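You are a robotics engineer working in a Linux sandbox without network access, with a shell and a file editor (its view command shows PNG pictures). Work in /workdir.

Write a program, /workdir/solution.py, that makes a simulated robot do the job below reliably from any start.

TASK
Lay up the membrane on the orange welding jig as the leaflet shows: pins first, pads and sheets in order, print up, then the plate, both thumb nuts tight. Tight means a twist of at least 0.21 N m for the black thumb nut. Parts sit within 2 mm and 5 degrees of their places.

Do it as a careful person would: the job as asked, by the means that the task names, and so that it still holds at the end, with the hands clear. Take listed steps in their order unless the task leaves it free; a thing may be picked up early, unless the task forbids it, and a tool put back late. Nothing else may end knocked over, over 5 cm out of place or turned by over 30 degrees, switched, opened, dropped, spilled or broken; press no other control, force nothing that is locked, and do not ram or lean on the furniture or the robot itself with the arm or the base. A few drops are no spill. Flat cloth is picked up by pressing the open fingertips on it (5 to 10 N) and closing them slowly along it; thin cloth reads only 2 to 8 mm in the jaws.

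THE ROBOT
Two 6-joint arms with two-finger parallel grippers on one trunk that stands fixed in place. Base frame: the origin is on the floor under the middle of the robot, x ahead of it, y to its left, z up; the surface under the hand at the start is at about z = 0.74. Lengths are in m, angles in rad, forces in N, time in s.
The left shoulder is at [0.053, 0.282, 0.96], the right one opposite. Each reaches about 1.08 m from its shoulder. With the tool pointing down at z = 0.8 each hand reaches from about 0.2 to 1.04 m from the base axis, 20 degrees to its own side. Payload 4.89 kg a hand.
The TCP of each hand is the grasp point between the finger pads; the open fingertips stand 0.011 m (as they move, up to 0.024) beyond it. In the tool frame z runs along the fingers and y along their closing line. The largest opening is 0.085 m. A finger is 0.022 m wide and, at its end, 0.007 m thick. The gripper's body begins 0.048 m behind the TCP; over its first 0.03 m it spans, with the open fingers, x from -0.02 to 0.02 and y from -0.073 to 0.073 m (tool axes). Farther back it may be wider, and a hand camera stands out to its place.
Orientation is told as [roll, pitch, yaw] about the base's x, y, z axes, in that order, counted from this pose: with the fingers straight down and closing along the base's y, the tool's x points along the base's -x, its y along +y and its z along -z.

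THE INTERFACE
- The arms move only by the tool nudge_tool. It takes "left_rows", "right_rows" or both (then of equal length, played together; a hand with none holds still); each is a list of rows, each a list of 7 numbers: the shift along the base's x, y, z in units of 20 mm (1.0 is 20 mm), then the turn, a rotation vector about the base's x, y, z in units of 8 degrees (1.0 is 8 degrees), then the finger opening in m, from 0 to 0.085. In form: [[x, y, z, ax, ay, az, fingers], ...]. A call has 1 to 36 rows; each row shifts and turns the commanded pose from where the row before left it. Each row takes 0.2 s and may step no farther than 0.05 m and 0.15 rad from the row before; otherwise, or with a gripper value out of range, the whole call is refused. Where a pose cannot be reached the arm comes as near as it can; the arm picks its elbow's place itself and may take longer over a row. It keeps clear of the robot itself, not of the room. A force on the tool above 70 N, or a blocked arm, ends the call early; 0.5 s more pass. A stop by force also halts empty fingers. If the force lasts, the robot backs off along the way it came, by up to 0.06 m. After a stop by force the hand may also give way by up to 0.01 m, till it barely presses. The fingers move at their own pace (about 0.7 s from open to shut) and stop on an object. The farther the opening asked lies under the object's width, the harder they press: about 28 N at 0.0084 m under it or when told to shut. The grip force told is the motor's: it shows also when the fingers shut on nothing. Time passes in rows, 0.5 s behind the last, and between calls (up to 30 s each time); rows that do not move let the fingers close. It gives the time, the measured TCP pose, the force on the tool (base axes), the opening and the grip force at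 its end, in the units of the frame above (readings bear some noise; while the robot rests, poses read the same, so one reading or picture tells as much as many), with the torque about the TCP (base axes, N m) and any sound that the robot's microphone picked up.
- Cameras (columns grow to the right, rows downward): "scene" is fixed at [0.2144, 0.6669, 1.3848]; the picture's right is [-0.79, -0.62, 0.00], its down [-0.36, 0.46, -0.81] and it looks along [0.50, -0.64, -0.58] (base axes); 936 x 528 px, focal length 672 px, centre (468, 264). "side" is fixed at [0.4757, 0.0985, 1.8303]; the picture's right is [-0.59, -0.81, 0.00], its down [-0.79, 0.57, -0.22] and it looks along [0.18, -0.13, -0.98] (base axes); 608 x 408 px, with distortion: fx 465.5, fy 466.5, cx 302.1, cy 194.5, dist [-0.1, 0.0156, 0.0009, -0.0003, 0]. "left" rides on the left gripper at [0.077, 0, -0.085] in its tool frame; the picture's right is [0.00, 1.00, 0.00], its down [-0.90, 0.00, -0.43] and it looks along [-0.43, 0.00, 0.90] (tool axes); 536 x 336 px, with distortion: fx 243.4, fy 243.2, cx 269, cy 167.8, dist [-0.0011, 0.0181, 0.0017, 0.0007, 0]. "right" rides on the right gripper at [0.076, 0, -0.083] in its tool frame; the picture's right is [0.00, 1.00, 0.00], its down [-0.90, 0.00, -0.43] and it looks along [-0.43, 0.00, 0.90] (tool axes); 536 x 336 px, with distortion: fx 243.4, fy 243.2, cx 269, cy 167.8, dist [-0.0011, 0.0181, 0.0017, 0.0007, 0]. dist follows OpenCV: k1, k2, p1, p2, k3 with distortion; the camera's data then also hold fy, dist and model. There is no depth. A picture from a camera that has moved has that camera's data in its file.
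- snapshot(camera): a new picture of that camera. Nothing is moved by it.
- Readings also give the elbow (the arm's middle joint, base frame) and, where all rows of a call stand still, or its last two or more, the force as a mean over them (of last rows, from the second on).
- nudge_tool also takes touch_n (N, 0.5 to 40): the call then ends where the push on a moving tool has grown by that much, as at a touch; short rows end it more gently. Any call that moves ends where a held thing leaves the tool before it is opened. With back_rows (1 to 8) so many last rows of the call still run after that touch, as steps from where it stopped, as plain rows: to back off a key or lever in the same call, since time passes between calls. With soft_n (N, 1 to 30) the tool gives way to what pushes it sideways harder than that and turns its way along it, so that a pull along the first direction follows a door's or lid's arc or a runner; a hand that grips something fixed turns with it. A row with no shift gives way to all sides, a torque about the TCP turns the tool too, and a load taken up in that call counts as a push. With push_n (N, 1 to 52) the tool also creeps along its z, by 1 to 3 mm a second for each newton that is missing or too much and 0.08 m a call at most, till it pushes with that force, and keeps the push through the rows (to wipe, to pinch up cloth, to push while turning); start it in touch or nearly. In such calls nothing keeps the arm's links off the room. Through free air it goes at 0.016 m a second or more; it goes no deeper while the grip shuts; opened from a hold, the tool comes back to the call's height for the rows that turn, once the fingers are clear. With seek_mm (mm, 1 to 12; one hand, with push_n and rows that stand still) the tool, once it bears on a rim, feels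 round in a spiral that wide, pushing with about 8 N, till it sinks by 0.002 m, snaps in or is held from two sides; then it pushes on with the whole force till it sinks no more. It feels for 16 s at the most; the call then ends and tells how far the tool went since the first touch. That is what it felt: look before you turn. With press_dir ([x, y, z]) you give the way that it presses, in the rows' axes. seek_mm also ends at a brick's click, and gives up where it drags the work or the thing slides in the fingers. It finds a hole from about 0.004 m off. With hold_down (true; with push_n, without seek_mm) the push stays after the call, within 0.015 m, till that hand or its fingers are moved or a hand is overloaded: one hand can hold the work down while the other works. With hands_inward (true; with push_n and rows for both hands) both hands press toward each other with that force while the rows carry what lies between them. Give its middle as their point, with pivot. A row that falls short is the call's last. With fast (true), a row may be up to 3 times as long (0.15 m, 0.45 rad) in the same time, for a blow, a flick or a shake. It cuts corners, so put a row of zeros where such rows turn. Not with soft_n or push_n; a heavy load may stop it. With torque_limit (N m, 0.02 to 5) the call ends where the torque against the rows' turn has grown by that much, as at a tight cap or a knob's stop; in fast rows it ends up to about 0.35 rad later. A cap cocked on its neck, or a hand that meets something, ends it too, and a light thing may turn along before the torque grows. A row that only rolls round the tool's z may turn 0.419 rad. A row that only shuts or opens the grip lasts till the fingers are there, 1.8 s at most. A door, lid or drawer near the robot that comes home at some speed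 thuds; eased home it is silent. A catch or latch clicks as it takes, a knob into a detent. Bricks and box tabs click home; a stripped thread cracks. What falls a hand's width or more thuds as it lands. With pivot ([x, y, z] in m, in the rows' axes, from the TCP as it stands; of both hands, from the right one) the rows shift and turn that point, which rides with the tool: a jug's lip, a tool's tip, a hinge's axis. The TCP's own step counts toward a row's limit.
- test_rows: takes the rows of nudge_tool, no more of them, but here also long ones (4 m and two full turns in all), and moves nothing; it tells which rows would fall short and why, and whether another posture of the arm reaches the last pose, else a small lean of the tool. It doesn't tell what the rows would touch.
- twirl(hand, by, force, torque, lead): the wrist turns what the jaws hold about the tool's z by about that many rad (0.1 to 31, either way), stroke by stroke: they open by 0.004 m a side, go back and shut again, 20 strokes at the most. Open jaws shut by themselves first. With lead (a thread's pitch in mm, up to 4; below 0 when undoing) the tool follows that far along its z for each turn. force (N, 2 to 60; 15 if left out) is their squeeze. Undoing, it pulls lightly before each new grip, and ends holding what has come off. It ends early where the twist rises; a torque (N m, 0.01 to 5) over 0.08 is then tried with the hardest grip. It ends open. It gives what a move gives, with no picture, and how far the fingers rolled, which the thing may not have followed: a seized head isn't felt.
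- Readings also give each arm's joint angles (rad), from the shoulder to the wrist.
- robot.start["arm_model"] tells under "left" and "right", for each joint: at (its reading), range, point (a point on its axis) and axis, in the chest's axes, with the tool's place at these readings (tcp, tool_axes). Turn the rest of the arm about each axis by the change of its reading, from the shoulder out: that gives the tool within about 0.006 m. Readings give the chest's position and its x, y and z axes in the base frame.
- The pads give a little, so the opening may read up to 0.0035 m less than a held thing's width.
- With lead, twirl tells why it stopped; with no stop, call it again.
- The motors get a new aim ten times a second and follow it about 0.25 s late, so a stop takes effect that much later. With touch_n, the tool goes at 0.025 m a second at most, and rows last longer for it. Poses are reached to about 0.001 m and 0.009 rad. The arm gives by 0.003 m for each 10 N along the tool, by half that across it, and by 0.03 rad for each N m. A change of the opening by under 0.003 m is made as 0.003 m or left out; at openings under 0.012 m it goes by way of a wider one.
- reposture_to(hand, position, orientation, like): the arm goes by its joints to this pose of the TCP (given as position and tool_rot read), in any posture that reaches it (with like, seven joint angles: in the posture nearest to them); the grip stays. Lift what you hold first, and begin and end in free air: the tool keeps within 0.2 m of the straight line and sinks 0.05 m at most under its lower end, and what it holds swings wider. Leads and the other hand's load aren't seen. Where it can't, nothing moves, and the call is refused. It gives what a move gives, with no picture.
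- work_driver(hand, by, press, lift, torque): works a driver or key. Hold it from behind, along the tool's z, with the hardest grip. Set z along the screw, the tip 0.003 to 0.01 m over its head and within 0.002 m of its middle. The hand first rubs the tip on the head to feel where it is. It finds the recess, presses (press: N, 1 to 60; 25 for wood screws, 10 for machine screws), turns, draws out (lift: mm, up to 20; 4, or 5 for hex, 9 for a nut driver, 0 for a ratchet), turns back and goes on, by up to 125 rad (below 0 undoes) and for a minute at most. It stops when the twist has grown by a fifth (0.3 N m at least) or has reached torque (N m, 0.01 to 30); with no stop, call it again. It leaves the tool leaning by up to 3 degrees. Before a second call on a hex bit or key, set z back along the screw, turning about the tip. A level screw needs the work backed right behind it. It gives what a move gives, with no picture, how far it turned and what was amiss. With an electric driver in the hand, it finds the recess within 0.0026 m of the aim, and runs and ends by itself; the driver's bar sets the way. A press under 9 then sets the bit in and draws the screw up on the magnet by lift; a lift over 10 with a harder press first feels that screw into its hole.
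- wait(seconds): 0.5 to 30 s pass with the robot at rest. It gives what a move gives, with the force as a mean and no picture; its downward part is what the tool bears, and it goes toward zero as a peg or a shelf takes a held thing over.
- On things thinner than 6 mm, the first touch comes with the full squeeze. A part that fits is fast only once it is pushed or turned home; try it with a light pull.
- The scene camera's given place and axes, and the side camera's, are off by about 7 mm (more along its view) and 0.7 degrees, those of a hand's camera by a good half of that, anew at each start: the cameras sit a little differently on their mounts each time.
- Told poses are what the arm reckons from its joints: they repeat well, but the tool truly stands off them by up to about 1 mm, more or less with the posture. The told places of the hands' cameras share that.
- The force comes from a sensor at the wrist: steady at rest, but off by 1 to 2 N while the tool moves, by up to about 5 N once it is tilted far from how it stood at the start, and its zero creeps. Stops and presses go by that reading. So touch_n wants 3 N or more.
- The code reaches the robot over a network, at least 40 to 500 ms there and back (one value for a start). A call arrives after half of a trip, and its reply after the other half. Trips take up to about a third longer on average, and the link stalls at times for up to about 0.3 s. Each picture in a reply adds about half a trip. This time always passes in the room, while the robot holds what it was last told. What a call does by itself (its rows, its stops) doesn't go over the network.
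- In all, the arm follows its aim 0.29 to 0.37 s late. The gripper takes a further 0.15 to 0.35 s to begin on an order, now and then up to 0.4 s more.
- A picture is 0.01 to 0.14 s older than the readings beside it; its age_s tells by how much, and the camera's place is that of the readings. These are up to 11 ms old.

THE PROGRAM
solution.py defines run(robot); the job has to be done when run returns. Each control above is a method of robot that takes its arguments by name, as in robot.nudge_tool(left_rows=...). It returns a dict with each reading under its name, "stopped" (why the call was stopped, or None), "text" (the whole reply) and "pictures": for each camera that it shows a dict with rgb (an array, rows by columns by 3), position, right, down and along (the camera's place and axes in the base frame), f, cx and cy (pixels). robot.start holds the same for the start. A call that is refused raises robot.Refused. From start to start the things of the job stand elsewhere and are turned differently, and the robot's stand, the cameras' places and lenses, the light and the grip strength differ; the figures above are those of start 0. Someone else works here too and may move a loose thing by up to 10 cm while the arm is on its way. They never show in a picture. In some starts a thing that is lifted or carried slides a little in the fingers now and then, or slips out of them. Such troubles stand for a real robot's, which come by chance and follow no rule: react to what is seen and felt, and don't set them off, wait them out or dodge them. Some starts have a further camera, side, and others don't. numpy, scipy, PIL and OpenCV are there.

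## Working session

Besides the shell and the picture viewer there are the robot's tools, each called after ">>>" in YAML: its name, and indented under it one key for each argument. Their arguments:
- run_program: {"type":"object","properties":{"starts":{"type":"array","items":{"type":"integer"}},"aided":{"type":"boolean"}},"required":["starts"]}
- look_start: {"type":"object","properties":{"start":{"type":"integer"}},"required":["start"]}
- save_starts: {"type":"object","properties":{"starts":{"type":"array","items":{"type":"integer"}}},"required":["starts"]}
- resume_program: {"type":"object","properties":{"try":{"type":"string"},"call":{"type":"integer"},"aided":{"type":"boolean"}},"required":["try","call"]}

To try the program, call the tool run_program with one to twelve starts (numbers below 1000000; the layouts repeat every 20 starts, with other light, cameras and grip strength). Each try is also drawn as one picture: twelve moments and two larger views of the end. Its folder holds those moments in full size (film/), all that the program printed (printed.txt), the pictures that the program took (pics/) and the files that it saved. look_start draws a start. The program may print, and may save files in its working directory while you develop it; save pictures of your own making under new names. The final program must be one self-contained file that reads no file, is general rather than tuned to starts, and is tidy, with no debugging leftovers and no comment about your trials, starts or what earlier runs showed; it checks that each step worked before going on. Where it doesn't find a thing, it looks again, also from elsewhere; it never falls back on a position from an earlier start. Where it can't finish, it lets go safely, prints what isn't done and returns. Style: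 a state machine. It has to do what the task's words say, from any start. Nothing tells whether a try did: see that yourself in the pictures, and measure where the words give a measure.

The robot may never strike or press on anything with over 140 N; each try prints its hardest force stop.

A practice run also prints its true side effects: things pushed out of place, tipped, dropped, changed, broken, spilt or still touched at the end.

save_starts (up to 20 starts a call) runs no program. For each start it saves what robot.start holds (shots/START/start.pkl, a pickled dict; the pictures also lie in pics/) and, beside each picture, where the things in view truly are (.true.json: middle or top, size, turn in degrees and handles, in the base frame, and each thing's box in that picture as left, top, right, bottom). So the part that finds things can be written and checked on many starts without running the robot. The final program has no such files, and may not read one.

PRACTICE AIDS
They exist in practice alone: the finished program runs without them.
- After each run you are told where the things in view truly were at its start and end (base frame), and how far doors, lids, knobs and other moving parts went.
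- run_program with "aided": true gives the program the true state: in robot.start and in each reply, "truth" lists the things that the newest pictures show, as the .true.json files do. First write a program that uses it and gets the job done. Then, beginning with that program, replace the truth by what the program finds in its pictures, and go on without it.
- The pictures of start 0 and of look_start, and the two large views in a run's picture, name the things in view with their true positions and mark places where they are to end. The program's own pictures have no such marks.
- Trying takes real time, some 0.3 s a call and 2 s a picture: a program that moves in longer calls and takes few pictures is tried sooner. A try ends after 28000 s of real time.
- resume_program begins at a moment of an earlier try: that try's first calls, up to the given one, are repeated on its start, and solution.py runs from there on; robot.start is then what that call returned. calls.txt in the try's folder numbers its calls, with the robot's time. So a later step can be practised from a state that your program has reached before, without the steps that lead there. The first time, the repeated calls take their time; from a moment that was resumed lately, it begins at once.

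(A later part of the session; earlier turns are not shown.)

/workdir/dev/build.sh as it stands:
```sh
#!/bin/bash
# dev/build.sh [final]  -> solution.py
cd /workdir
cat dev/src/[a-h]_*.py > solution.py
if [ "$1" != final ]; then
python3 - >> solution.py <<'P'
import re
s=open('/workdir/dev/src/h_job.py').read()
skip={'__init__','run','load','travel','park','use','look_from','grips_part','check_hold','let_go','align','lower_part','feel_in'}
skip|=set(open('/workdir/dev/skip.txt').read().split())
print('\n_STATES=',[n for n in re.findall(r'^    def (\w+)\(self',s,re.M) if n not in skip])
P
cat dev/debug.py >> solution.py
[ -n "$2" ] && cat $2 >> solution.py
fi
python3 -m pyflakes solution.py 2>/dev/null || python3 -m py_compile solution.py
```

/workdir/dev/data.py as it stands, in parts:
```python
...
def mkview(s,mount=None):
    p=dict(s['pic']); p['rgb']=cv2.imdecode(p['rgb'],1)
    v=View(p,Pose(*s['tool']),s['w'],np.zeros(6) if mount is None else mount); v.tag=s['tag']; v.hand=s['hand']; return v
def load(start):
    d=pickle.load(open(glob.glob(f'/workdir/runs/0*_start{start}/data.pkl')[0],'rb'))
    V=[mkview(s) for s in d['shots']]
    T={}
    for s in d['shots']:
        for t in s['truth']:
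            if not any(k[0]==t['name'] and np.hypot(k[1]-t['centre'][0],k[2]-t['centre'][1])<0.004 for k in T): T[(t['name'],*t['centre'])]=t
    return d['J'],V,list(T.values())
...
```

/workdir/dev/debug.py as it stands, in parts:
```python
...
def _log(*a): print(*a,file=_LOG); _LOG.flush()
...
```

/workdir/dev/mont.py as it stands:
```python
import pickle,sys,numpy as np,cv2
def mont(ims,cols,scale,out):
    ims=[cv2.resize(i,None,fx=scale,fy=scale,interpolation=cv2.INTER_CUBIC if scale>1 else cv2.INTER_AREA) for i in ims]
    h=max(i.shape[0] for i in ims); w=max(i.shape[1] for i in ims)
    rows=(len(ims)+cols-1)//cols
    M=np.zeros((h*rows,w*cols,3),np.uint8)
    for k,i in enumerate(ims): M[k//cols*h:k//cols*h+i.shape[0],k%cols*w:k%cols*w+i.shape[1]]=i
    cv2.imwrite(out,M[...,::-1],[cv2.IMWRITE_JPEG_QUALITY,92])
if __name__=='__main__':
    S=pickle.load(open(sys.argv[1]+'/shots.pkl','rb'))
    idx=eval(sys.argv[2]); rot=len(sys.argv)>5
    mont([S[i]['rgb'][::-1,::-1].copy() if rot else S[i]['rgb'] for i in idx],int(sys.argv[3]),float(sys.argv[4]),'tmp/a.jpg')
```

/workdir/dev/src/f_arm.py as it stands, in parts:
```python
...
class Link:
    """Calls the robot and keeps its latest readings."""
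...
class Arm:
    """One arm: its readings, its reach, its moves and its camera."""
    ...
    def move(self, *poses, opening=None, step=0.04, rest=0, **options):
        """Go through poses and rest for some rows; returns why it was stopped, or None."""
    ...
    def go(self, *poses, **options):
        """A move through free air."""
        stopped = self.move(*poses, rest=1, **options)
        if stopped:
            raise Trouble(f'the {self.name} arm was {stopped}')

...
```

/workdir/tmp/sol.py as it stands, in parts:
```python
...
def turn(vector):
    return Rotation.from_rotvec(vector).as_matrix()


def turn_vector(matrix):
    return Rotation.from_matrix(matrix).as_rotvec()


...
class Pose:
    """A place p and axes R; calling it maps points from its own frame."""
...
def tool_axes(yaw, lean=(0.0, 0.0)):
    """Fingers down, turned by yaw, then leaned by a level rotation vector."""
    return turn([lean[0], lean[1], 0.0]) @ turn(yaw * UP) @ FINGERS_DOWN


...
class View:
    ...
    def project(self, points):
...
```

```bash
cd /workdir && awk '/step 3 choose/{f=1} f' runs/011_start47/log.txt | cut -c1-240 | head -70
```

```text
== 229 step 3 choose
   plan pad [ 0.7317 -0.2791  0.7702]  right c0.4 o0.064 ang[89.  0.  0.] -> seat [0.6697 0.0181 0.7681] ang[90.  0.  0.] truth [0.732, -0.28, 0.769] yaw -91.0 tilt 0 err [-0.3  0.9  1.2]
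== 229 step 3 inspect
   232 r nudge_tool n=10 {} p=[0.7025, -0.2588, 0.8579] rot=[0.0, -0.006, 1.554] F=[-0.3, 0.0, 0.6] T=[0.0, -0.03, 0.0] w=0.0852 0.1 right joints allow a turn about the tool's z of: [4.538, -1.396]
   look #48
   234 r nudge_tool n=3 {} p=[0.7719, -0.2999, 0.8556] rot=[0.0, 0.0, 1.562] F=[0.0, 0.3, -0.3] T=[-0.04, 0.0, -0.01] w=0.0852 0.0 right joints allow a turn about the tool's z of: [4.538, -1.396]
   look #49
   235 r nudge_tool n=2 {} p=[0.7309, -0.3094, 0.8572] rot=[-0.002, 0.0, 1.56] F=[-0.3, -0.4, 0.0] T=[0.06, -0.04, 0.0] w=0.0852 0.0 right joints allow a turn about the tool's z of: [4.538, -1.396]
   look #50
   plan pad [ 0.7318 -0.2789  0.7711]  right c0.3 o0.064 ang[89.  0. -0.] -> seat [0.6697 0.0181 0.7681] ang[90.  0.  0.] truth [0.732, -0.28, 0.769] yaw -91.0 tilt 0 err [-0.2  1.1  2.1]
== 235 step 3 pick
   238 r nudge_tool n=2 {} p=[0.7317, -0.3087, 0.8365] rot=[0.005, -0.005, 1.553] F=[-0.3, 0.0, 0.4] T=[-0.01, -0.03, -0.01] w=0.064 0.1 right joints allow a turn about the tool's z of: [4.538, -1.396]
   239 r nudge_tool n=2 {} p=[0.7315, -0.3086, 0.7997] rot=[0.0, 0.0, 1.562] F=[-0.7, -0.9, 0.1] T=[0.12, -0.12, 0.0] w=0.064 0.0 right joints allow a turn about the tool's z of: [4.538, -1.396]
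   241 r nudge_tool n=7 {'touch_n': 5.0} p=[0.7316, -0.3085, 0.783] rot=[-0.002, 0.0, 1.562] F=[-0.3, -0.2, 0.1] T=[0.03, -0.03, 0.01] w=0.064 0.1 right joints allow a turn about the tool's z of: [4.538, -1.396]
   242 r nudge_tool n=2 {} p=[0.7308, -0.3093, 0.783] rot=[-0.001, 0.0, 1.553] F=[-0.2, -0.7, -0.4] T=[0.1, -0.04, 0.0] w=0.064 0.0 right joints allow a turn about the tool's z of: [4.538, -1.396]
   243 r nudge_tool n=2 {} p=[0.7316, -0.3085, 0.7821] rot=[-0.002, 0.0, 1.561] F=[-0.8, -0.1, -0.3] T=[0.01, -0.12, 0.03] w=0.064 0.2 right joints allow a turn about the tool's z of: [4.538, -1.396]
   244 r nudge_tool n=2 {} p=[0.7316, -0.3086, 0.7821] rot=[-0.002, 0.0, 1.562] F=[-0.7, 0.1, -0.4] T=[-0.03, -0.1, 0.02] w=0.064 0.0 right joints allow a turn about the tool's z of: [4.538, -1.396]
   246 r nudge_tool n=2 {} p=[0.7316, -0.3086, 0.7832] rot=[0.005, -0.005, 1.553] F=[-0.5, -0.3, -0.1] T=[0.03, -0.06, 0.01] w=0.064 0.1 right joints allow a turn about the tool's z of: [4.538, -1.396]
   247 r nudge_tool n=2 {} p=[0.7305, -0.3095, 0.7835] rot=[-0.002, 0.0, 1.553] F=[0.4, -0.3, 0.6] T=[0.05, 0.06, -0.01] w=0.064 0.1 right joints allow a turn about the tool's z of: [4.538, -1.396]
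   248 r nudge_tool n=3 {} p=[0.7305, -0.3095, 0.7835] rot=[-0.002, 0.0, 1.552] F=[0.7, -0.9, 0.6] T=[0.08, 0.07, 0.01] w=0.05 5.6 right joints allow a turn about the tool's z of: [4.538, -1.396]
   250 r nudge_tool n=6 {} p=[0.7309, -0.3093, 0.8361] rot=[-0.002, 0.002, 1.553] F=[-0.4, -0.4, -1.0] T=[0.04, -0.06, 0.0] w=0.05 5.9 right joints allow a turn about the tool's z of: [4.538, -1.396]
== 250 step 3 lay_layer
   254 r nudge_tool n=15 {} p=[0.6702, -0.0119, 0.8361] rot=[0.0, -0.005, 1.578] F=[0.8, -0.6, -0.7] T=[0.08, 0.1, 0.0] w=0.05 6.1 right joints allow a turn about the tool's z of: [4.189, -1.745]
   look #51
   inhand share 0.69 n 47 d [ 0.1  0.8 -2.4] rot [-2.46 -0.06 -0.12] truth [0.67, 0.018, 0.819] yaw -90.0 tilt 3 err [0.1 1.  3.3]
   255 r nudge_tool n=2 {} p=[0.6699, -0.0132, 0.8176] rot=[0.005, -0.04, 1.576] F=[0.6, 0.0, -0.6] T=[0.0, 0.09, 0.0] w=0.05 6.4 right joints allow a turn about the tool's z of: [4.189, -1.745]
   256 r nudge_tool n=2 {} p=[0.67, -0.0133, 0.8177] rot=[0.005, -0.04, 1.576] F=[0.5, -0.2, -0.5] T=[0.01, 0.08, 0.0] w=0.05 6.5 right joints allow a turn about the tool's z of: [4.189, -1.745]
   258 r nudge_tool n=2 {} p=[0.6692, -0.0131, 0.8168] rot=[0.0, -0.043, 1.569] F=[0.6, -0.2, 0.1] T=[0.01, 0.09, -0.01] w=0.05 5.9 right joints allow a turn about the tool's z of: [4.189, -1.745]
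   259 r nudge_tool n=2 {} p=[0.6695, -0.013, 0.8175] rot=[0.0, -0.043, 1.569] F=[0.8, -0.2, -0.3] T=[0.0, 0.12, 0.0] w=0.05 6.0 right joints allow a turn about the tool's z of: [4.189, -1.745]
   260 r nudge_tool n=2 {} p=[0.6696, -0.0136, 0.8174] rot=[0.0, -0.044, 1.578] F=[0.4, 0.3, -0.1] T=[-0.06, 0.05, 0.0] w=0.05 6.3 right joints allow a turn about the tool's z of: [4.189, -1.745]
   look #52
   inhand share 0.61 n 44 d [-0.1 -0.2 -2.1] rot [-0.8  -0.09  0.11] truth [0.67, 0.017, 0.801] yaw -90.0 tilt 1 err [-0.6  0.7  1.7]
   261 r nudge_tool n=2 {} p=[0.6701, -0.0135, 0.8186] rot=[-0.002, -0.056, 1.569] F=[0.1, 0.0, -0.6] T=[-0.01, 0.0, -0.01] w=0.05 6.4 right joints allow a turn about the tool's z of: [4.189, -1.745]
   262 r nudge_tool n=2 {} p=[0.67, -0.0135, 0.8185] rot=[0.0, -0.056, 1.569] F=[0.0, 0.2, -0.6] T=[-0.04, 0.0, -0.01] w=0.05 6.5 right joints allow a turn about the tool's z of: [4.189, -1.745]
   264 r nudge_tool n=2 {} p=[0.6693, -0.0127, 0.8192] rot=[0.012, -0.056, 1.578] F=[0.6, -0.8, -0.3] T=[0.11, 0.08, 0.01] w=0.05 6.5 right joints allow a turn about the tool's z of: [4.189, -1.745]
   265 r nudge_tool n=2 {} p=[0.67, -0.0137, 0.8192] rot=[0.005, -0.061, 1.569] F=[1.0, -0.2, -0.2] T=[0.0, 0.14, 0.0] w=0.05 5.8 right joints allow a turn about the tool's z of: [4.189, -1.745]
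   266 r nudge_tool n=2 {} p=[0.67, -0.0137, 0.8191] rot=[-0.002, -0.054, 1.569] F=[0.6, -0.6, -0.3] T=[0.06, 0.09, 0.0] w=0.05 5.7 right joints allow a turn about the tool's z of: [4.189, -1.745]
   look #53
   inhand share 0.59 n 42 d [-0.3 -0.1 -0.2] rot [ 0.01 -0.03  0.05] truth [0.67, 0.017, 0.803] yaw -90.0 tilt 0 err [-0.2  0.7  1.5]
   267 r nudge_tool n=2 {} p=[0.6692, -0.0128, 0.819] rot=[0.005, -0.061, 1.578] F=[0.3, -0.4, -0.5] T=[0.03, 0.04, 0.0] w=0.05 6.1 right joints allow a turn about the tool's z of: [4.189, -1.745]
   268 r nudge_tool n=2 {} p=[0.6705, -0.0129, 0.8186] rot=[0.005, -0.061, 1.569] F=[0.3, -0.6, -0.2] T=[0.06, 0.04, 0.01] w=0.05 6.0 right joints allow a turn about the tool's z of: [4.189, -1.745]
   269 r nudge_tool n=2 {} p=[0.6702, -0.0134, 0.8187] rot=[-0.002, -0.054, 1.569] F=[-0.3, -0.3, 0.2] T=[0.01, -0.05, -0.01] w=0.05 6.7 right joints allow a turn about the tool's z of: [4.189, -1.745]
   270 r nudge_tool n=2 {} p=[0.6701, -0.0135, 0.819] rot=[0.009, -0.052, 1.576] F=[-0.4, -0.1, -0.1] T=[-0.01, -0.06, 0.0] w=0.05 6.2 right joints allow a turn about the tool's z of: [4.189, -1.745]
   272 r nudge_tool n=2 {} p=[0.6701, -0.0134, 0.8191] rot=[0.002, -0.06, 1.576] F=[-0.4, 0.2, -0.1] T=[-0.05, -0.07, 0.0] w=0.05 6.0 right joints allow a turn about the tool's z of: [4.189, -1.745]
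   look #54
   inhand share 0.59 n 41 d [-0.1 -0.3  0.2] rot [-0.19 -0.06 -0.  ] truth [0.67, 0.017, 0.804] yaw -90.0 tilt 0 err [-0.5  0.8  0.9]
   273 r nudge_tool n=2 {} p=[0.6699, -0.0124, 0.8187] rot=[0.001, -0.058, 1.567] F=[-0.1, -0.5, -0.5] T=[0.05, -0.02, 0.0] w=0.05 6.0 right joints allow a turn about the tool's z of: [4.189, -1.745]
   274 r nudge_tool n=2 {} p=[0.6703, -0.0133, 0.819] rot=[0.001, -0.058, 1.567] F=[0.1, -0.1, -0.5] T=[0.0, 0.0, -0.01] w=0.05 5.8 right joints allow a turn about the tool's z of: [4.189, -1.745]
   275 r nudge_tool n=2 {} p=[0.6702, -0.0132, 0.8188] rot=[0.014, -0.058, 1.574] F=[0.3, 0.1, -0.6] T=[-0.03, 0.05, 0.02] w=0.05 6.6 right joints allow a turn about the tool's z of: [4.189, -1.745]
   276 r nudge_tool n=2 {} p=[0.6701, -0.0133, 0.8188] rot=[0.009, -0.065, 1.576] F=[-0.5, -0.3, -0.5] T=[0.03, -0.08, 0.0] w=0.05 6.1 right joints allow a turn about the tool's z of: [4.189, -1.745]
   277 r nudge_tool n=2 {} p=[0.6704, -0.013, 0.8195] rot=[0.002, -0.056, 1.576] F=[0.2, -0.7, 0.2] T=[0.08, 0.04, 0.0] w=0.05 6.3 right joints allow a turn about the tool's z of: [4.189, -1.745]
   280 r nudge_tool n=11 {'touch_n': 6.0} p=[0.67, -0.0126, 0.7901] rot=[0.002, -0.056, 1.576] F=[0.6, -0.1, 0.3] T=[-0.04, 0.08, 0.01] w=0.05 5.8 right joints allow a turn about the tool's z of: [4.189, -1.745]
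   282 r nudge_tool n=3 {} p=[0.6701, -0.0126, 0.7901] rot=[0.002, -0.056, 1.576] F=[0.7, 0.2, 0.7] T=[-0.04, 0.1, 0.0] w=0.0584 0.0 right joints allow a turn about the tool's z of: [4.189, -1.745]
   284 r nudge_tool n=5 {} p=[0.6696, -0.013, 0.8366] rot=[0.002, -0.056, 1.576] F=[0.1, 0.1, 0.2] T=[-0.02, 0.01, -0.02] w=0.0584 0.1 right joints allow a turn about the tool's z of: [4.189, -1.745]
== 284 step 3 check_layer
   285 r nudge_tool n=2 {} p=[0.6703, -0.0163, 0.8559] rot=[0.002, -0.056, 1.567] F=[0.5, -0.2, -0.1] T=[0.03, 0.08, -0.01] w=0.0852 0.0 right joints allow a turn about the tool's z of: [4.189, -1.745]
   look #55
!! TROUBLE the pad is not seen on the stack
   seen share 0.47 n 88 d [-1.1 -0.7  6.7] rot [-3.   -0.07 -0.19] truth [0.67, 0.018, 0.769] yaw -90.0 tilt 0 err [-1.4 -0.5  7.3]
== 285 step 3 recover
== 285 step 3 survey
   288 r nudge_tool n=13 {} p=[0.5501, -0.0025, 0.9207] rot=[0.002, -0.007, -0.002] F=[0.2, 0.2, 0.2] T=[-0.03, 0.03, 0.01] w=0.0852 0.0 right joints allow a turn about the tool's z of: [2.443, -3.491]
   look #56
   290 r nudge_tool n=5 {} p=[0.7004, -0.0019, 0.9202] rot=[-0.002, 0.0, 0.0] F=[-0.1, 0.4, 0.5] T=[-0.07, -0.01, -0.01] w=0.0852 0.1 right joints allow a turn about the tool's z of: [2.618, -3.316]
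   look #57
   292 r nudge_tool n=5 {} p=[0.8401, -0.0023, 0.9101] rot=[-0.002, 0.0, 0.0] F=[0.1, 0.3, -0.1] T=[-0.07, 0.01, 0.0] w=0.0852 0.1 right joints allow a turn about the tool's z of: [2.618, -3.316]
   look #58
   294 r nudge_tool n=6 {} p=[0.9209, -0.2114, 0.9208] rot=[0.005, -0.295, 0.002] F=[-0.4, -0.2, -0.4] T=[0.03, -0.06, -0.03] w=0.0852 0.1 right joints allow a turn about the tool's z of: [2.967, -3.142]
   look #59
   296 r nudge_tool n=4 {} p=[0.84, -0.2121, 0.91] rot=[-0.002, -0.003, 0.002] F=[0.8, 0.6, 0.1] T=[-0.08, 0.11, 0.0] w=0.0852 0.0 right joints allow a turn about the tool's z of: [2.967, -3.142]
```

```bash
cd /workdir && cat dev/data.py; cat tmp/py; grep -n -B3 "inhand\|seen share" runs/011_start41/log.txt | grep "look #" | tr '\n' ' '
```

```text
import sys,glob,pickle,importlib,numpy as np,cv2,subprocess
sys.path.insert(0,'/workdir/dev'); sys.path.insert(0,'/workdir/tmp')
subprocess.run('cat /workdir/dev/src/[a-h]_*.py > /workdir/tmp/sol.py',shell=True)
from sol import *
import sol
from mont import mont
np.set_printoptions(precision=4,suppress=True,linewidth=160)
def mkview(s,mount=None):
    p=dict(s['pic']); p['rgb']=cv2.imdecode(p['rgb'],1)
    v=View(p,Pose(*s['tool']),s['w'],np.zeros(6) if mount is None else mount); v.tag=s['tag']; v.hand=s['hand']; return v
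def load(start):
    d=pickle.load(open(glob.glob(f'/workdir/runs/0*_start{start}/data.pkl')[0],'rb'))
    V=[mkview(s) for s in d['shots']]
    T={}
    for s in d['shots']:
        for t in s['truth']:
            if not any(k[0]==t['name'] and np.hypot(k[1]-t['centre'][0],k[2]-t['centre'][1])<0.004 for k in T): T[(t['name'],*t['centre'])]=t
    return d['J'],V,list(T.values())
STARTS=[20,21,22,23,24,25,26,27,28,29,30,31,32,34,36,50]
def show(v):
    im=np.clip(v.rgb,0,255).astype(np.uint8).copy()
    cs,_=cv2.findContours((v.clear<0.5).astype(np.uint8),cv2.RETR_LIST,cv2.CHAIN_APPROX_SIMPLE)
    cv2.drawContours(im,cs,-1,(255,0,255),1); return im
import os
def jig_outline(eye):
    o=[sharp_edges(rectangle(0,0,0.012,0.11,0.29),eye,0.012),hole(rectangle(-0.040,0,0.012,0.0164,0.121))]
    o+=[hole(ring(x,y,0.0125,0.0037,10)) for x,y in SCREWS]
    return np.vstack(o)
def loadc(start):
    J,V,T=load(start); fn=f'/workdir/tmp/cal_{start}.pkl'
    if not os.path.exists(fn):
        C={}
        for h in ('left','right'):
            W=[v for v in V if v.hand==h and v.tag=='cal']; P=Pose(J)
            S=[(v,v.rgb[...,1]-v.rgb[...,0],jig_outline(P.inverse()(v.camera.p))) for v in W]
            f=fit_outline(S,P,(.01,.01,0,0,0,.05),(.004,)*3+(.01,)*3,reaches=(12,8,4,2,2))
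            C[h]=(f.mounting,f.pose.p,f.pose.R)
        pickle.dump(C,open(fn,'wb'))
    C=pickle.load(open(fn,'rb'))
    for v in V: v.remount(C[v.hand][0]); v.jig=Pose(*C[v.hand][1:])
    return J,V,T
def ortho(v,pose,x,y,res):
    X,Y=np.meshgrid(np.arange(x[1],x[0],-res),np.arange(y[1],y[0],-res),indexing='ij')
    px=v.project(pose(np.stack([X,Y,0*X],-1)))
    return v.sample(v.rgb,px),v.sample(v.clear,px)
#!/bin/bash
PYTHONPATH=$PYTHONPATH:/workdir/dev:/workdir/tmp exec python3 "$@"
90-   look #29 97-   look #30 105-   look #31 107-   look #32 128-   look #36 135-   look #37 142-   look #38 149-   look #39 156-   look #40 158-   look #41 185-   look #45 192-   look #46 199-   look #47 206-   look #48 219-   look #49 221-   look #50 252-   look #54 259-   look #55 264-   look #56 271-   look #57 296-   look #61 303-   look #62 310-   look #63 317-   look #64 329-   look #65 359-   look #69 366-   look #70 373-   look #71 380-   look #72 392-   look #73 416-   look #77 423-   look #78 430-   look #79 
```

```bash
cd /workdir && cat >> dev/data.py <<'P'

def loadrun(run):
    d=pickle.load(open(glob.glob(f'/workdir/runs/{run}*/data.pkl')[0],'rb'))
    V=[]
    for s in d['shots']:
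        v=mkview(s,s['mount']); v.truth=s['truth']; v.t=s['t']; v.step=s['step']; v.jig=Pose(*d['jigs'][s['hand']]) if s['hand'] in d['jigs'] else None; V.append(v)
    return V
def big(v,k=2,crop=None):
    im=np.clip(v.rgb,0,255).astype(np.uint8)
    im=cv2.resize(im,None,fx=k,fy=k,interpolation=cv2.INTER_CUBIC)
    return im
def draw(im,v,pts,k=2,c=(255,0,255)):
    for u in v.project(pts): cv2.circle(im,tuple(np.round(((u+0.5)*k-0.5)*16).astype(int)),12,c,-1,cv2.LINE_AA,4)
    return im
P
cat tmp/mont.py; cat > tmp/w1.py <<'P'
from data import *
V=loadrun('011_start41'); W=loadrun('011_start47')
ims=[big(V[61]),big(V[64]),big(W[51]),big(W[55])]
im=np.vstack([np.hstack(ims[:2]),np.hstack(ims[2:])])
cv2.imwrite('tmp/a.png',im[...,::-1])
P
tmp/py tmp/w1.py
```

```text
cat: tmp/mont.py: No such file or directory
```

View /workdir/tmp/a.png

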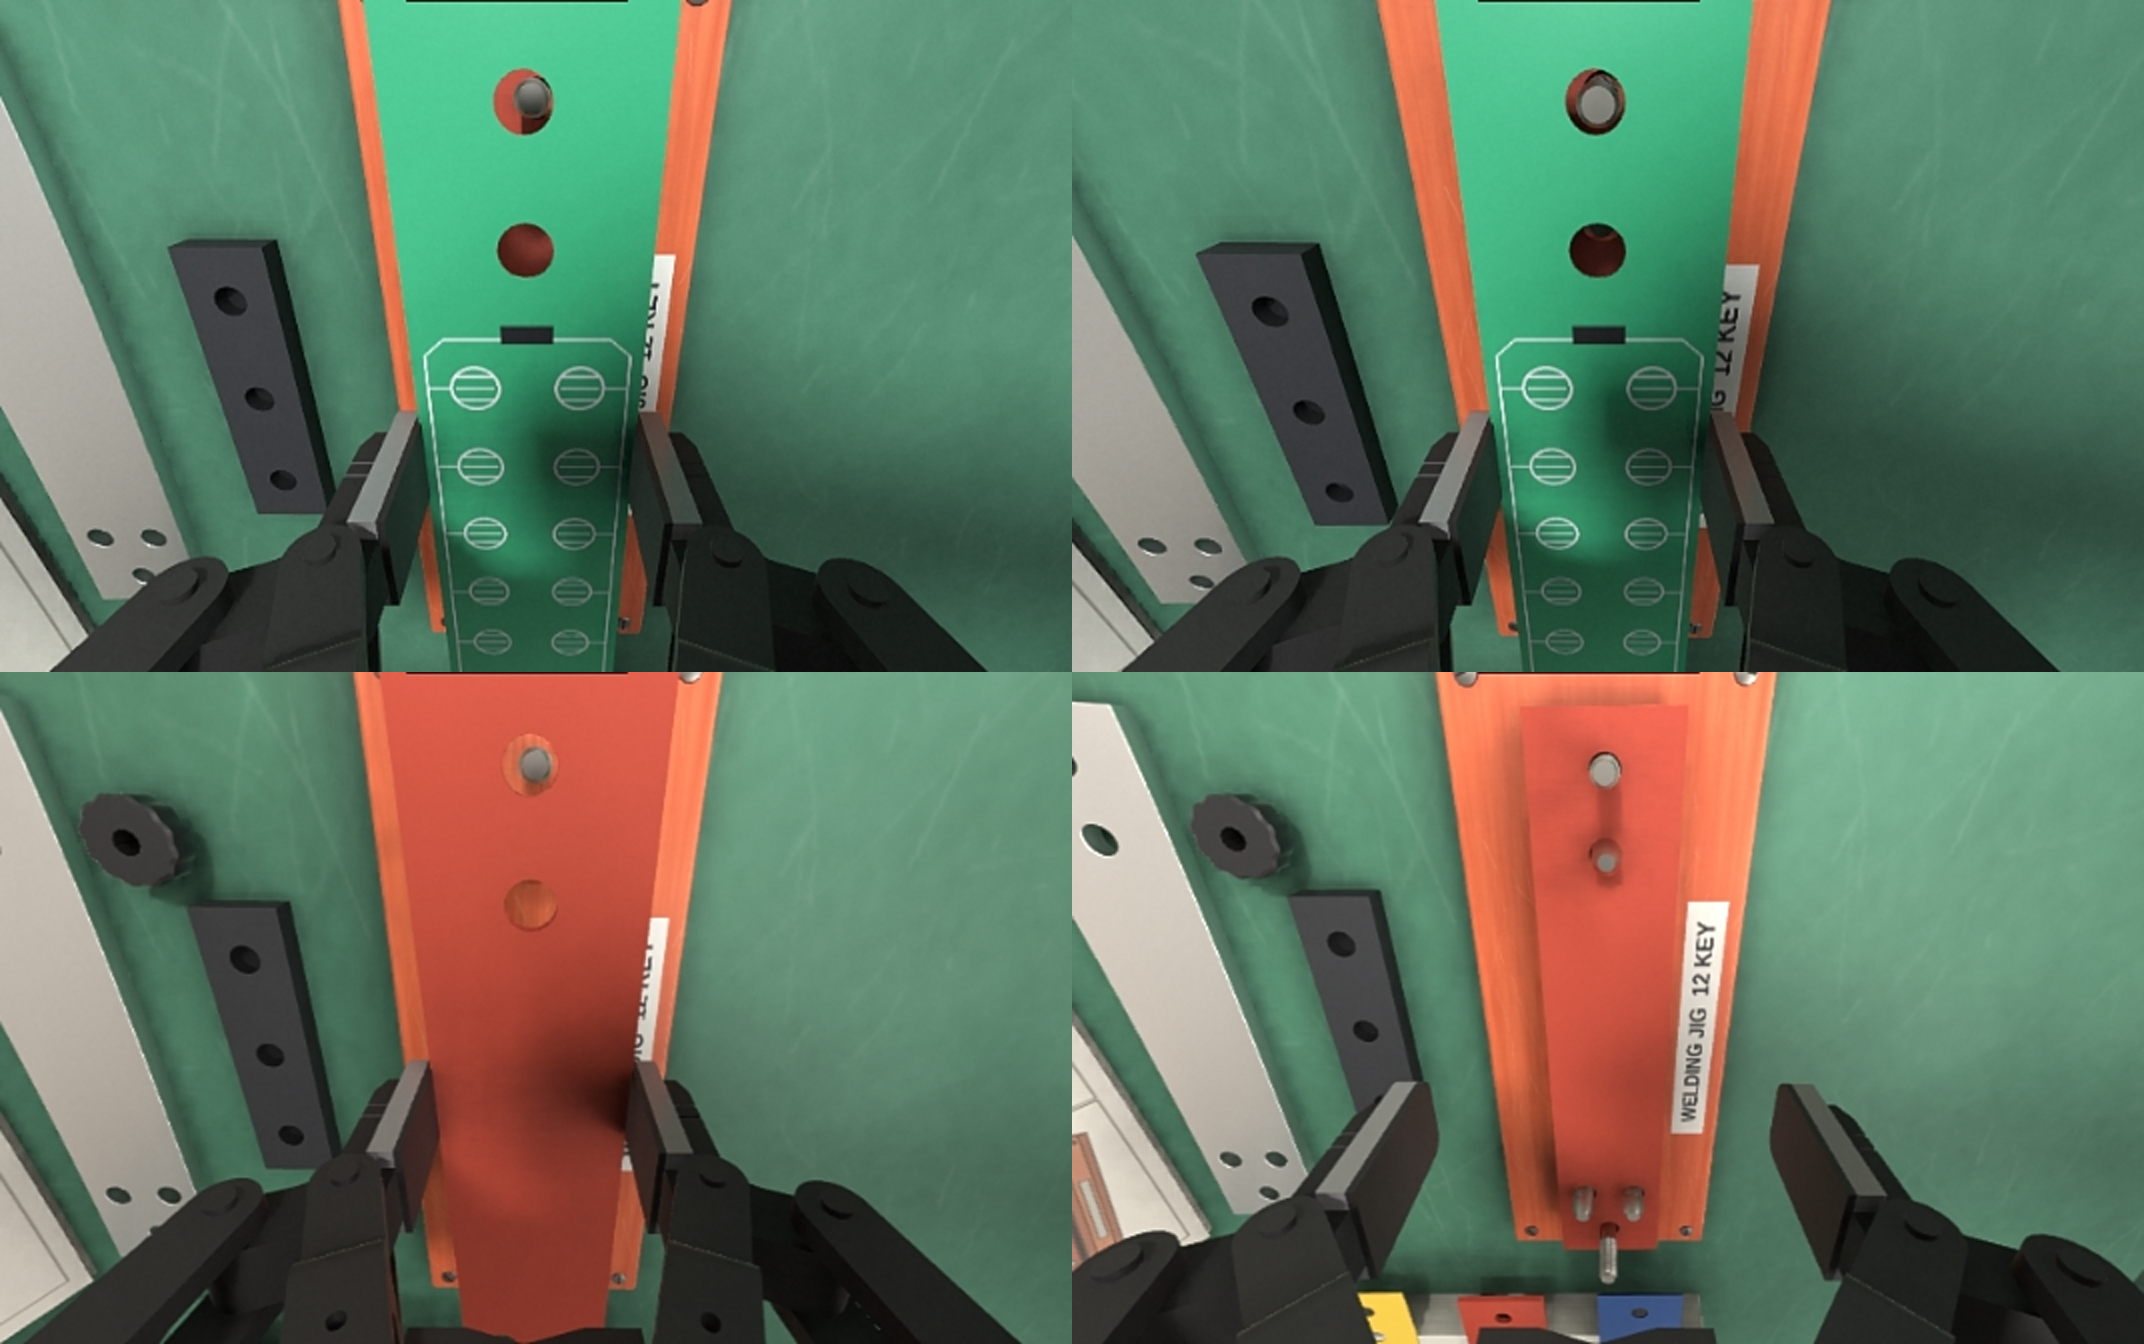

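```bash
cd /workdir && cat > dev/x1.py <<'P'

def run(robot):
    link=Link(robot); arm=Arm(link,'left')
    arm.go(Pose((0.65,0.05,0.88),tool_axes(-np.pi/2)))
    def show(tag):
        r=link.reply; _log(tag,r['left_position'],r['left_tool_rot'],r['left_joint angles'])
    global _VERBOSE
    for k,name,u in ((5,'yaw',0.002/np.radians(8)),(1,'y',0.0002/0.02),(2,'z',0.0002/0.02),(0,'x',0.0002/0.02)):
        for s in (1,1,1,1,1,-1,-1,-1,-1,-1,-1,1,-1,1,0,0):
            row=[0]*6+[0.085]; row[k]=s*u
            robot_r=robot.nudge_tool(left_rows=[row,[0]*6+[0.085]]); link.reply=robot_r; show(f'{name}{s:+d}')
    rng=np.random.default_rng(0)
    for n in range(10):
        goal=Pose((0.65,0.05,0.88)+rng.uniform(-0.05,0.05,3),tool_axes(-np.pi/2+rng.uniform(-.1,.1)))
        back=np.array([0.004,0.004,0.006]); rb=np.array([0.02,0.0,0.02])
        arm.move(Pose(goal.p+back,turn(rb)@goal.R),goal,rest=1)
        out=[]
        for i in range(4):
            p=arm.pose; e=np.r_[(p.p-goal.p)*1000,turn_vector(p.R@goal.R.T)*1000]; out.append(e.round(1).tolist())
            rows=[[*(back/0.02),*(rb/np.radians(8)),0.085],[0]*6+[0.085],[*((-back-e[:3]/1000)/0.02),*((-rb-e[3:]/1000)/np.radians(8)),0.085],[0]*6+[0.085]]
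            link.reply=robot.nudge_tool(left_rows=[[float(x) for x in r] for r in rows])
        _log('B',out)
P
dev/build.sh dev dev/x1.py
```

```text
(no output)
```

>>> run_program:
  starts: [41]
  aided: true

```text
start 41: the program ran to its end; ended at 179 s after 115 calls; force stops 0; side effects: none; picture: runs/012_start41/film.png
truly, at the start (base frame, m): silicone pad middle [0.632, 0.314, 0.769], turned -89.0 degrees; green circuit sheet middle [0.714, -0.278, 0.768], turned -91.0 degrees; yellow spacer sheet middle [0.714, 0.31, 0.768], turned -89.0 degrees; white circuit sheet middle [0.55, -0.276, 0.768], turned -91.0 degrees; blue face sheet middle [0.55, 0.312, 0.768], turned -89.0 degrees; silicone pad middle [0.632, -0.28, 0.769], turned -91.0 degrees; pressure plate middle [0.76, 0.015, 0.744], turned -92.0 degrees; register pin middle [0.68, 0.059, 0.758], turned -90.0 degrees; register pin middle [0.702, 0.025, 0.754], turned 26.0 degrees; register pin middle [0.488, -0.024, 0.754], turned -21.0 degrees; black thumb nut middle [0.805, 0.235, 0.749], turned 113.0 degrees; black thumb nut middle [0.399, -0.318, 0.749], turned -126.0 degrees; keycap middle [0.567, 0.52, 0.751], turned -85.0 degrees; keycap middle [0.614, 0.522, 0.751], turned -91.0 degrees; leaflet middle [0.907, -0.023, 0.873], turned -90.0 degrees; keycap middle [0.665, 0.523, 0.751], turned -88.0 degrees
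truly, at the end (base frame, m): silicone pad middle [0.632, 0.314, 0.769], turned -89.0 degrees; green circuit sheet middle [0.714, -0.278, 0.768], turned -91.0 degrees; yellow spacer sheet middle [0.714, 0.31, 0.768], turned -89.0 degrees; white circuit sheet middle [0.55, -0.276, 0.768], turned -91.0 degrees; blue face sheet middle [0.55, 0.312, 0.768], turned -89.0 degrees; silicone pad middle [0.632, -0.28, 0.769], turned -91.0 degrees; pressure plate middle [0.76, 0.015, 0.744], turned -92.0 degrees; register pin middle [0.68, 0.059, 0.758], turned -90.0 degrees; register pin middle [0.702, 0.025, 0.754], turned 26.0 degrees; register pin middle [0.488, -0.024, 0.754], turned -21.0 degrees; black thumb nut middle [0.805, 0.235, 0.749], turned 113.0 degrees; black thumb nut middle [0.399, -0.318, 0.749], turned -126.0 degrees; leaflet middle [0.907, -0.023, 0.873], turned -90.0 degrees
```

```bash
cd /workdir; grep -v nudge_tool runs/012_start41/log.txt
```

```text
yaw+1 [0.6495, 0.0506, 0.8794] [0.003, 0.002, -1.567] [0.367, 0.599, 0.0, 1.478, 2.079, 1.573, -1.199]
yaw+1 [0.6495, 0.0506, 0.8794] [0.003, 0.002, -1.567] [0.367, 0.599, 0.0, 1.478, 2.079, 1.573, -1.199]
yaw+1 [0.6495, 0.0506, 0.8794] [0.003, 0.002, -1.567] [0.367, 0.599, 0.0, 1.478, 2.079, 1.573, -1.199]
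yaw+1 [0.6495, 0.0506, 0.8794] [0.003, 0.002, -1.567] [0.367, 0.599, 0.0, 1.478, 2.079, 1.573, -1.199]
yaw+1 [0.6495, 0.0506, 0.8794] [0.003, 0.001, -1.557] [0.367, 0.599, 0.0, 1.478, 2.079, 1.573, -1.19]
yaw-1 [0.6495, 0.0506, 0.8794] [0.003, 0.001, -1.559] [0.367, 0.599, 0.0, 1.478, 2.079, 1.573, -1.19]
yaw-1 [0.6495, 0.0506, 0.8794] [0.004, 0.002, -1.567] [0.367, 0.599, 0.0, 1.478, 2.079, 1.573, -1.201]
yaw-1 [0.6495, 0.0506, 0.8794] [0.004, 0.002, -1.567] [0.367, 0.599, 0.0, 1.478, 2.079, 1.573, -1.199]
yaw-1 [0.6495, 0.0507, 0.8794] [0.004, 0.002, -1.567] [0.367, 0.599, 0.0, 1.478, 2.079, 1.573, -1.199]
yaw-1 [0.6495, 0.0507, 0.8794] [0.004, 0.002, -1.567] [0.367, 0.599, 0.0, 1.478, 2.079, 1.573, -1.199]
yaw-1 [0.6495, 0.0506, 0.8794] [0.004, 0.002, -1.567] [0.367, 0.599, 0.0, 1.478, 2.079, 1.573, -1.199]
yaw+1 [0.6495, 0.0506, 0.8794] [0.003, 0.002, -1.576] [0.367, 0.599, 0.0, 1.478, 2.079, 1.573, -1.208]
yaw-1 [0.6495, 0.0506, 0.8794] [0.003, 0.002, -1.576] [0.367, 0.599, 0.0, 1.478, 2.079, 1.573, -1.208]
yaw+1 [0.6495, 0.0506, 0.8794] [0.003, 0.002, -1.576] [0.367, 0.599, 0.0, 1.478, 2.079, 1.573, -1.208]
yaw+0 [0.6495, 0.0506, 0.8794] [0.003, 0.002, -1.576] [0.367, 0.599, 0.0, 1.478, 2.079, 1.573, -1.208]
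yaw+0 [0.6495, 0.0506, 0.8794] [0.003, 0.002, -1.576] [0.367, 0.599, 0.0, 1.478, 2.079, 1.573, -1.208]
y+1 [0.6495, 0.0506, 0.8794] [0.003, 0.002, -1.576] [0.367, 0.599, 0.0, 1.478, 2.079, 1.573, -1.208]
y+1 [0.6495, 0.0506, 0.8794] [0.003, 0.002, -1.576] [0.367, 0.599, 0.0, 1.478, 2.079, 1.573, -1.208]
y+1 [0.6495, 0.0507, 0.8794] [0.003, 0.002, -1.576] [0.367, 0.599, 0.0, 1.478, 2.079, 1.573, -1.208]
y+1 [0.6495, 0.0507, 0.8794] [0.003, 0.002, -1.576] [0.367, 0.599, 0.0, 1.478, 2.079, 1.573, -1.208]
y+1 [0.6498, 0.0515, 0.8794] [0.003, 0.002, -1.576] [0.365, 0.597, 0.0, 1.48, 2.079, 1.573, -1.21]
y-1 [0.6497, 0.0514, 0.8794] [0.003, 0.002, -1.576] [0.365, 0.597, 0.0, 1.48, 2.079, 1.573, -1.21]
y-1 [0.6497, 0.0514, 0.8794] [0.003, 0.002, -1.576] [0.365, 0.597, 0.0, 1.48, 2.079, 1.573, -1.21]
y-1 [0.6496, 0.0507, 0.8793] [0.003, 0.002, -1.576] [0.367, 0.599, 0.0, 1.478, 2.079, 1.573, -1.208]
y-1 [0.6496, 0.0507, 0.8794] [0.003, 0.002, -1.576] [0.367, 0.599, 0.0, 1.478, 2.079, 1.573, -1.208]
y-1 [0.6496, 0.0507, 0.8794] [0.003, 0.002, -1.576] [0.367, 0.599, 0.0, 1.478, 2.079, 1.573, -1.208]
y-1 [0.6496, 0.0507, 0.8794] [0.003, 0.002, -1.576] [0.367, 0.599, 0.0, 1.478, 2.079, 1.573, -1.208]
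y+1 [0.6496, 0.0507, 0.8794] [0.003, 0.002, -1.576] [0.367, 0.599, 0.0, 1.478, 2.079, 1.573, -1.208]
y-1 [0.6496, 0.0507, 0.8794] [0.003, 0.002, -1.576] [0.367, 0.599, 0.0, 1.478, 2.079, 1.573, -1.208]
y+1 [0.6496, 0.0508, 0.8794] [0.003, 0.002, -1.576] [0.367, 0.599, 0.0, 1.478, 2.079, 1.573, -1.208]
y+0 [0.6496, 0.0508, 0.8794] [0.003, 0.002, -1.576] [0.367, 0.599, 0.0, 1.478, 2.079, 1.573, -1.208]
y+0 [0.6496, 0.0508, 0.8794] [0.003, 0.002, -1.576] [0.367, 0.599, 0.0, 1.478, 2.079, 1.573, -1.208]
z+1 [0.6496, 0.0508, 0.8794] [0.003, 0.002, -1.576] [0.367, 0.599, 0.0, 1.478, 2.079, 1.573, -1.208]
z+1 [0.6497, 0.0509, 0.8807] [0.003, 0.002, -1.576] [0.367, 0.597, 0.0, 1.478, 2.077, 1.573, -1.208]
z+1 [0.6497, 0.0509, 0.8806] [0.003, 0.002, -1.576] [0.367, 0.597, 0.0, 1.478, 2.077, 1.573, -1.208]
z+1 [0.6497, 0.0509, 0.8807] [0.003, 0.002, -1.576] [0.367, 0.597, 0.0, 1.478, 2.077, 1.573, -1.208]
z+1 [0.6497, 0.0509, 0.8806] [0.003, 0.002, -1.576] [0.367, 0.597, 0.0, 1.478, 2.077, 1.573, -1.208]
z-1 [0.6497, 0.0509, 0.8807] [0.003, 0.002, -1.576] [0.367, 0.597, 0.0, 1.478, 2.077, 1.573, -1.208]
z-1 [0.6497, 0.0509, 0.8807] [0.003, 0.002, -1.576] [0.367, 0.597, 0.0, 1.478, 2.077, 1.573, -1.208]
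z-1 [0.6497, 0.0509, 0.8807] [0.003, 0.002, -1.576] [0.367, 0.597, 0.0, 1.478, 2.077, 1.573, -1.208]
z-1 [0.6497, 0.0509, 0.8807] [0.003, 0.002, -1.576] [0.367, 0.597, 0.0, 1.478, 2.077, 1.573, -1.208]
z-1 [0.6496, 0.0508, 0.8799] [0.003, 0.002, -1.576] [0.367, 0.597, 0.0, 1.478, 2.079, 1.573, -1.208]
z-1 [0.6496, 0.0508, 0.88] [0.003, 0.002, -1.576] [0.367, 0.597, 0.0, 1.478, 2.079, 1.573, -1.208]
z+1 [0.6497, 0.0508, 0.88] [0.003, 0.002, -1.576] [0.367, 0.597, 0.0, 1.478, 2.079, 1.573, -1.208]
z-1 [0.6497, 0.0508, 0.88] [0.003, 0.002, -1.576] [0.367, 0.597, 0.0, 1.478, 2.079, 1.573, -1.208]
z+1 [0.6496, 0.0508, 0.88] [0.003, 0.002, -1.576] [0.367, 0.597, 0.0, 1.478, 2.079, 1.573, -1.208]
z+0 [0.6496, 0.0508, 0.88] [0.003, 0.002, -1.576] [0.367, 0.597, 0.0, 1.478, 2.079, 1.573, -1.208]
z+0 [0.6497, 0.0508, 0.88] [0.003, 0.002, -1.576] [0.367, 0.597, 0.0, 1.478, 2.079, 1.573, -1.208]
x+1 [0.6497, 0.0508, 0.88] [0.003, 0.002, -1.576] [0.367, 0.597, 0.0, 1.478, 2.079, 1.573, -1.208]
x+1 [0.6496, 0.0508, 0.88] [0.003, 0.002, -1.576] [0.367, 0.597, 0.0, 1.478, 2.079, 1.573, -1.208]
x+1 [0.6503, 0.0503, 0.8799] [0.003, 0.002, -1.576] [0.367, 0.6, 0.0, 1.475, 2.077, 1.573, -1.208]
x+1 [0.6503, 0.0503, 0.88] [0.003, 0.002, -1.576] [0.367, 0.599, 0.0, 1.475, 2.077, 1.573, -1.208]
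x+1 [0.6503, 0.0503, 0.88] [0.003, 0.002, -1.576] [0.367, 0.599, 0.0, 1.475, 2.077, 1.573, -1.208]
x-1 [0.6503, 0.0503, 0.88] [0.003, 0.002, -1.576] [0.367, 0.599, 0.0, 1.475, 2.077, 1.573, -1.208]
x-1 [0.6503, 0.0503, 0.88] [0.003, 0.002, -1.576] [0.367, 0.599, 0.0, 1.475, 2.077, 1.573, -1.208]
x-1 [0.6503, 0.0503, 0.88] [0.003, 0.002, -1.576] [0.367, 0.599, 0.0, 1.475, 2.077, 1.573, -1.208]
x-1 [0.6496, 0.0505, 0.8797] [0.003, 0.002, -1.576] [0.367, 0.599, 0.0, 1.478, 2.079, 1.573, -1.208]
x-1 [0.6496, 0.0505, 0.8797] [0.003, 0.002, -1.576] [0.367, 0.599, 0.0, 1.478, 2.079, 1.573, -1.208]
x-1 [0.6496, 0.0505, 0.8797] [0.003, 0.002, -1.576] [0.367, 0.599, 0.0, 1.478, 2.079, 1.573, -1.208]
x+1 [0.6496, 0.0505, 0.8797] [0.003, 0.002, -1.576] [0.367, 0.599, 0.0, 1.478, 2.079, 1.573, -1.208]
x-1 [0.6496, 0.0505, 0.8797] [0.003, 0.002, -1.576] [0.367, 0.599, 0.0, 1.478, 2.079, 1.573, -1.208]
x+1 [0.6496, 0.0505, 0.8797] [0.003, 0.002, -1.576] [0.367, 0.599, 0.0, 1.478, 2.079, 1.573, -1.208]
x+0 [0.6496, 0.0505, 0.8797] [0.003, 0.002, -1.576] [0.367, 0.599, 0.0, 1.478, 2.079, 1.573, -1.208]
x+0 [0.6496, 0.0505, 0.8797] [0.003, 0.002, -1.576] [0.367, 0.599, 0.0, 1.478, 2.079, 1.573, -1.208]
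B [[0.1, -0.1, 0.3, 0.2, 2.0, 7.5], [0.0, 0.0, 0.4, -1.8, 2.2, -1.5], [-0.1, 0.2, -0.6, 4.0, -0.4, -0.5], [-0.2, 0.1, 0.1, -4.8, 2.5, -2.5]]
B [[-0.1, -0.1, -0.6, 0.0, 0.0, -0.1], [0.1, 0.1, 0.4, -2.0, -0.1, -2.1], [0.2, -0.4, -0.2, 3.0, 0.1, 0.9], [-0.6, 0.7, -0.2, 0.0, 0.0, -0.1]]
B [[0.6, 0.1, -0.1, 2.2, 1.8, 2.3], [-0.4, -0.0, -0.4, -2.0, 0.2, 2.2], [-0.4, -0.1, 1.0, 1.8, -2.2, -1.8], [0.6, -0.3, -0.2, -3.2, -1.7, -3.7]]
B [[-0.1, 0.1, -0.4, 0.1, 2.0, -1.3], [-0.5, 0.3, 0.5, -2.0, 0.1, -1.3], [-0.2, -0.5, -0.3, 1.8, -3.1, 5.7], [0.7, 0.0, 0.3, 0.0, 0.0, -3.3]]
B [[0.9, 0.2, -0.6, 0.0, 2.0, 1.3], [-0.0, -0.3, 0.7, 0.0, 2.0, 1.3], [-0.3, -0.2, -0.4, 5.0, -2.1, -0.7], [-0.1, 0.8, -0.1, -2.0, 2.0, -1.7]]
B [[0.1, -0.0, 0.1, -1.1, 5.0, 0.4], [0.4, 0.1, -0.1, 3.0, 0.1, 0.4], [-0.3, 0.3, -0.2, -1.9, -5.1, -1.6], [0.2, -0.4, 0.5, -0.1, 2.0, -3.6]]
B [[-0.5, 0.2, 0.8, 2.2, -1.8, -3.4], [0.1, -0.1, -0.2, -1.8, -2.2, 5.6], [-0.2, -0.3, -0.3, 1.3, 7.2, -5.4], [0.3, -0.2, 0.8, 4.4, -3.6, 3.6]]
B [[0.5, 0.3, -0.1, 0.1, 4.0, -1.0], [-0.2, -0.1, 0.7, -0.1, -4.0, -2.0], [-0.5, -0.3, -0.8, 1.1, 5.0, 6.0], [0.1, -0.0, 0.1, 3.9, -5.1, -6.0]]
B [[-0.3, 0.3, 0.3, 7.2, 4.7, -0.2], [0.6, -0.5, -0.3, -5.0, 0.2, -0.3], [-0.7, 0.2, 0.4, 1.9, -3.1, -2.3], [0.7, -0.3, -0.3, -3.0, 0.1, -0.3]]
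B [[-0.2, 0.1, -0.2, 4.9, -4.1, 6.2], [0.1, -0.1, -0.0, -1.9, 2.1, -4.8], [0.1, 0.2, 0.3, 2.9, -2.1, 4.2], [0.0, -0.3, -0.1, 0.1, 3.0, -2.8]]
```

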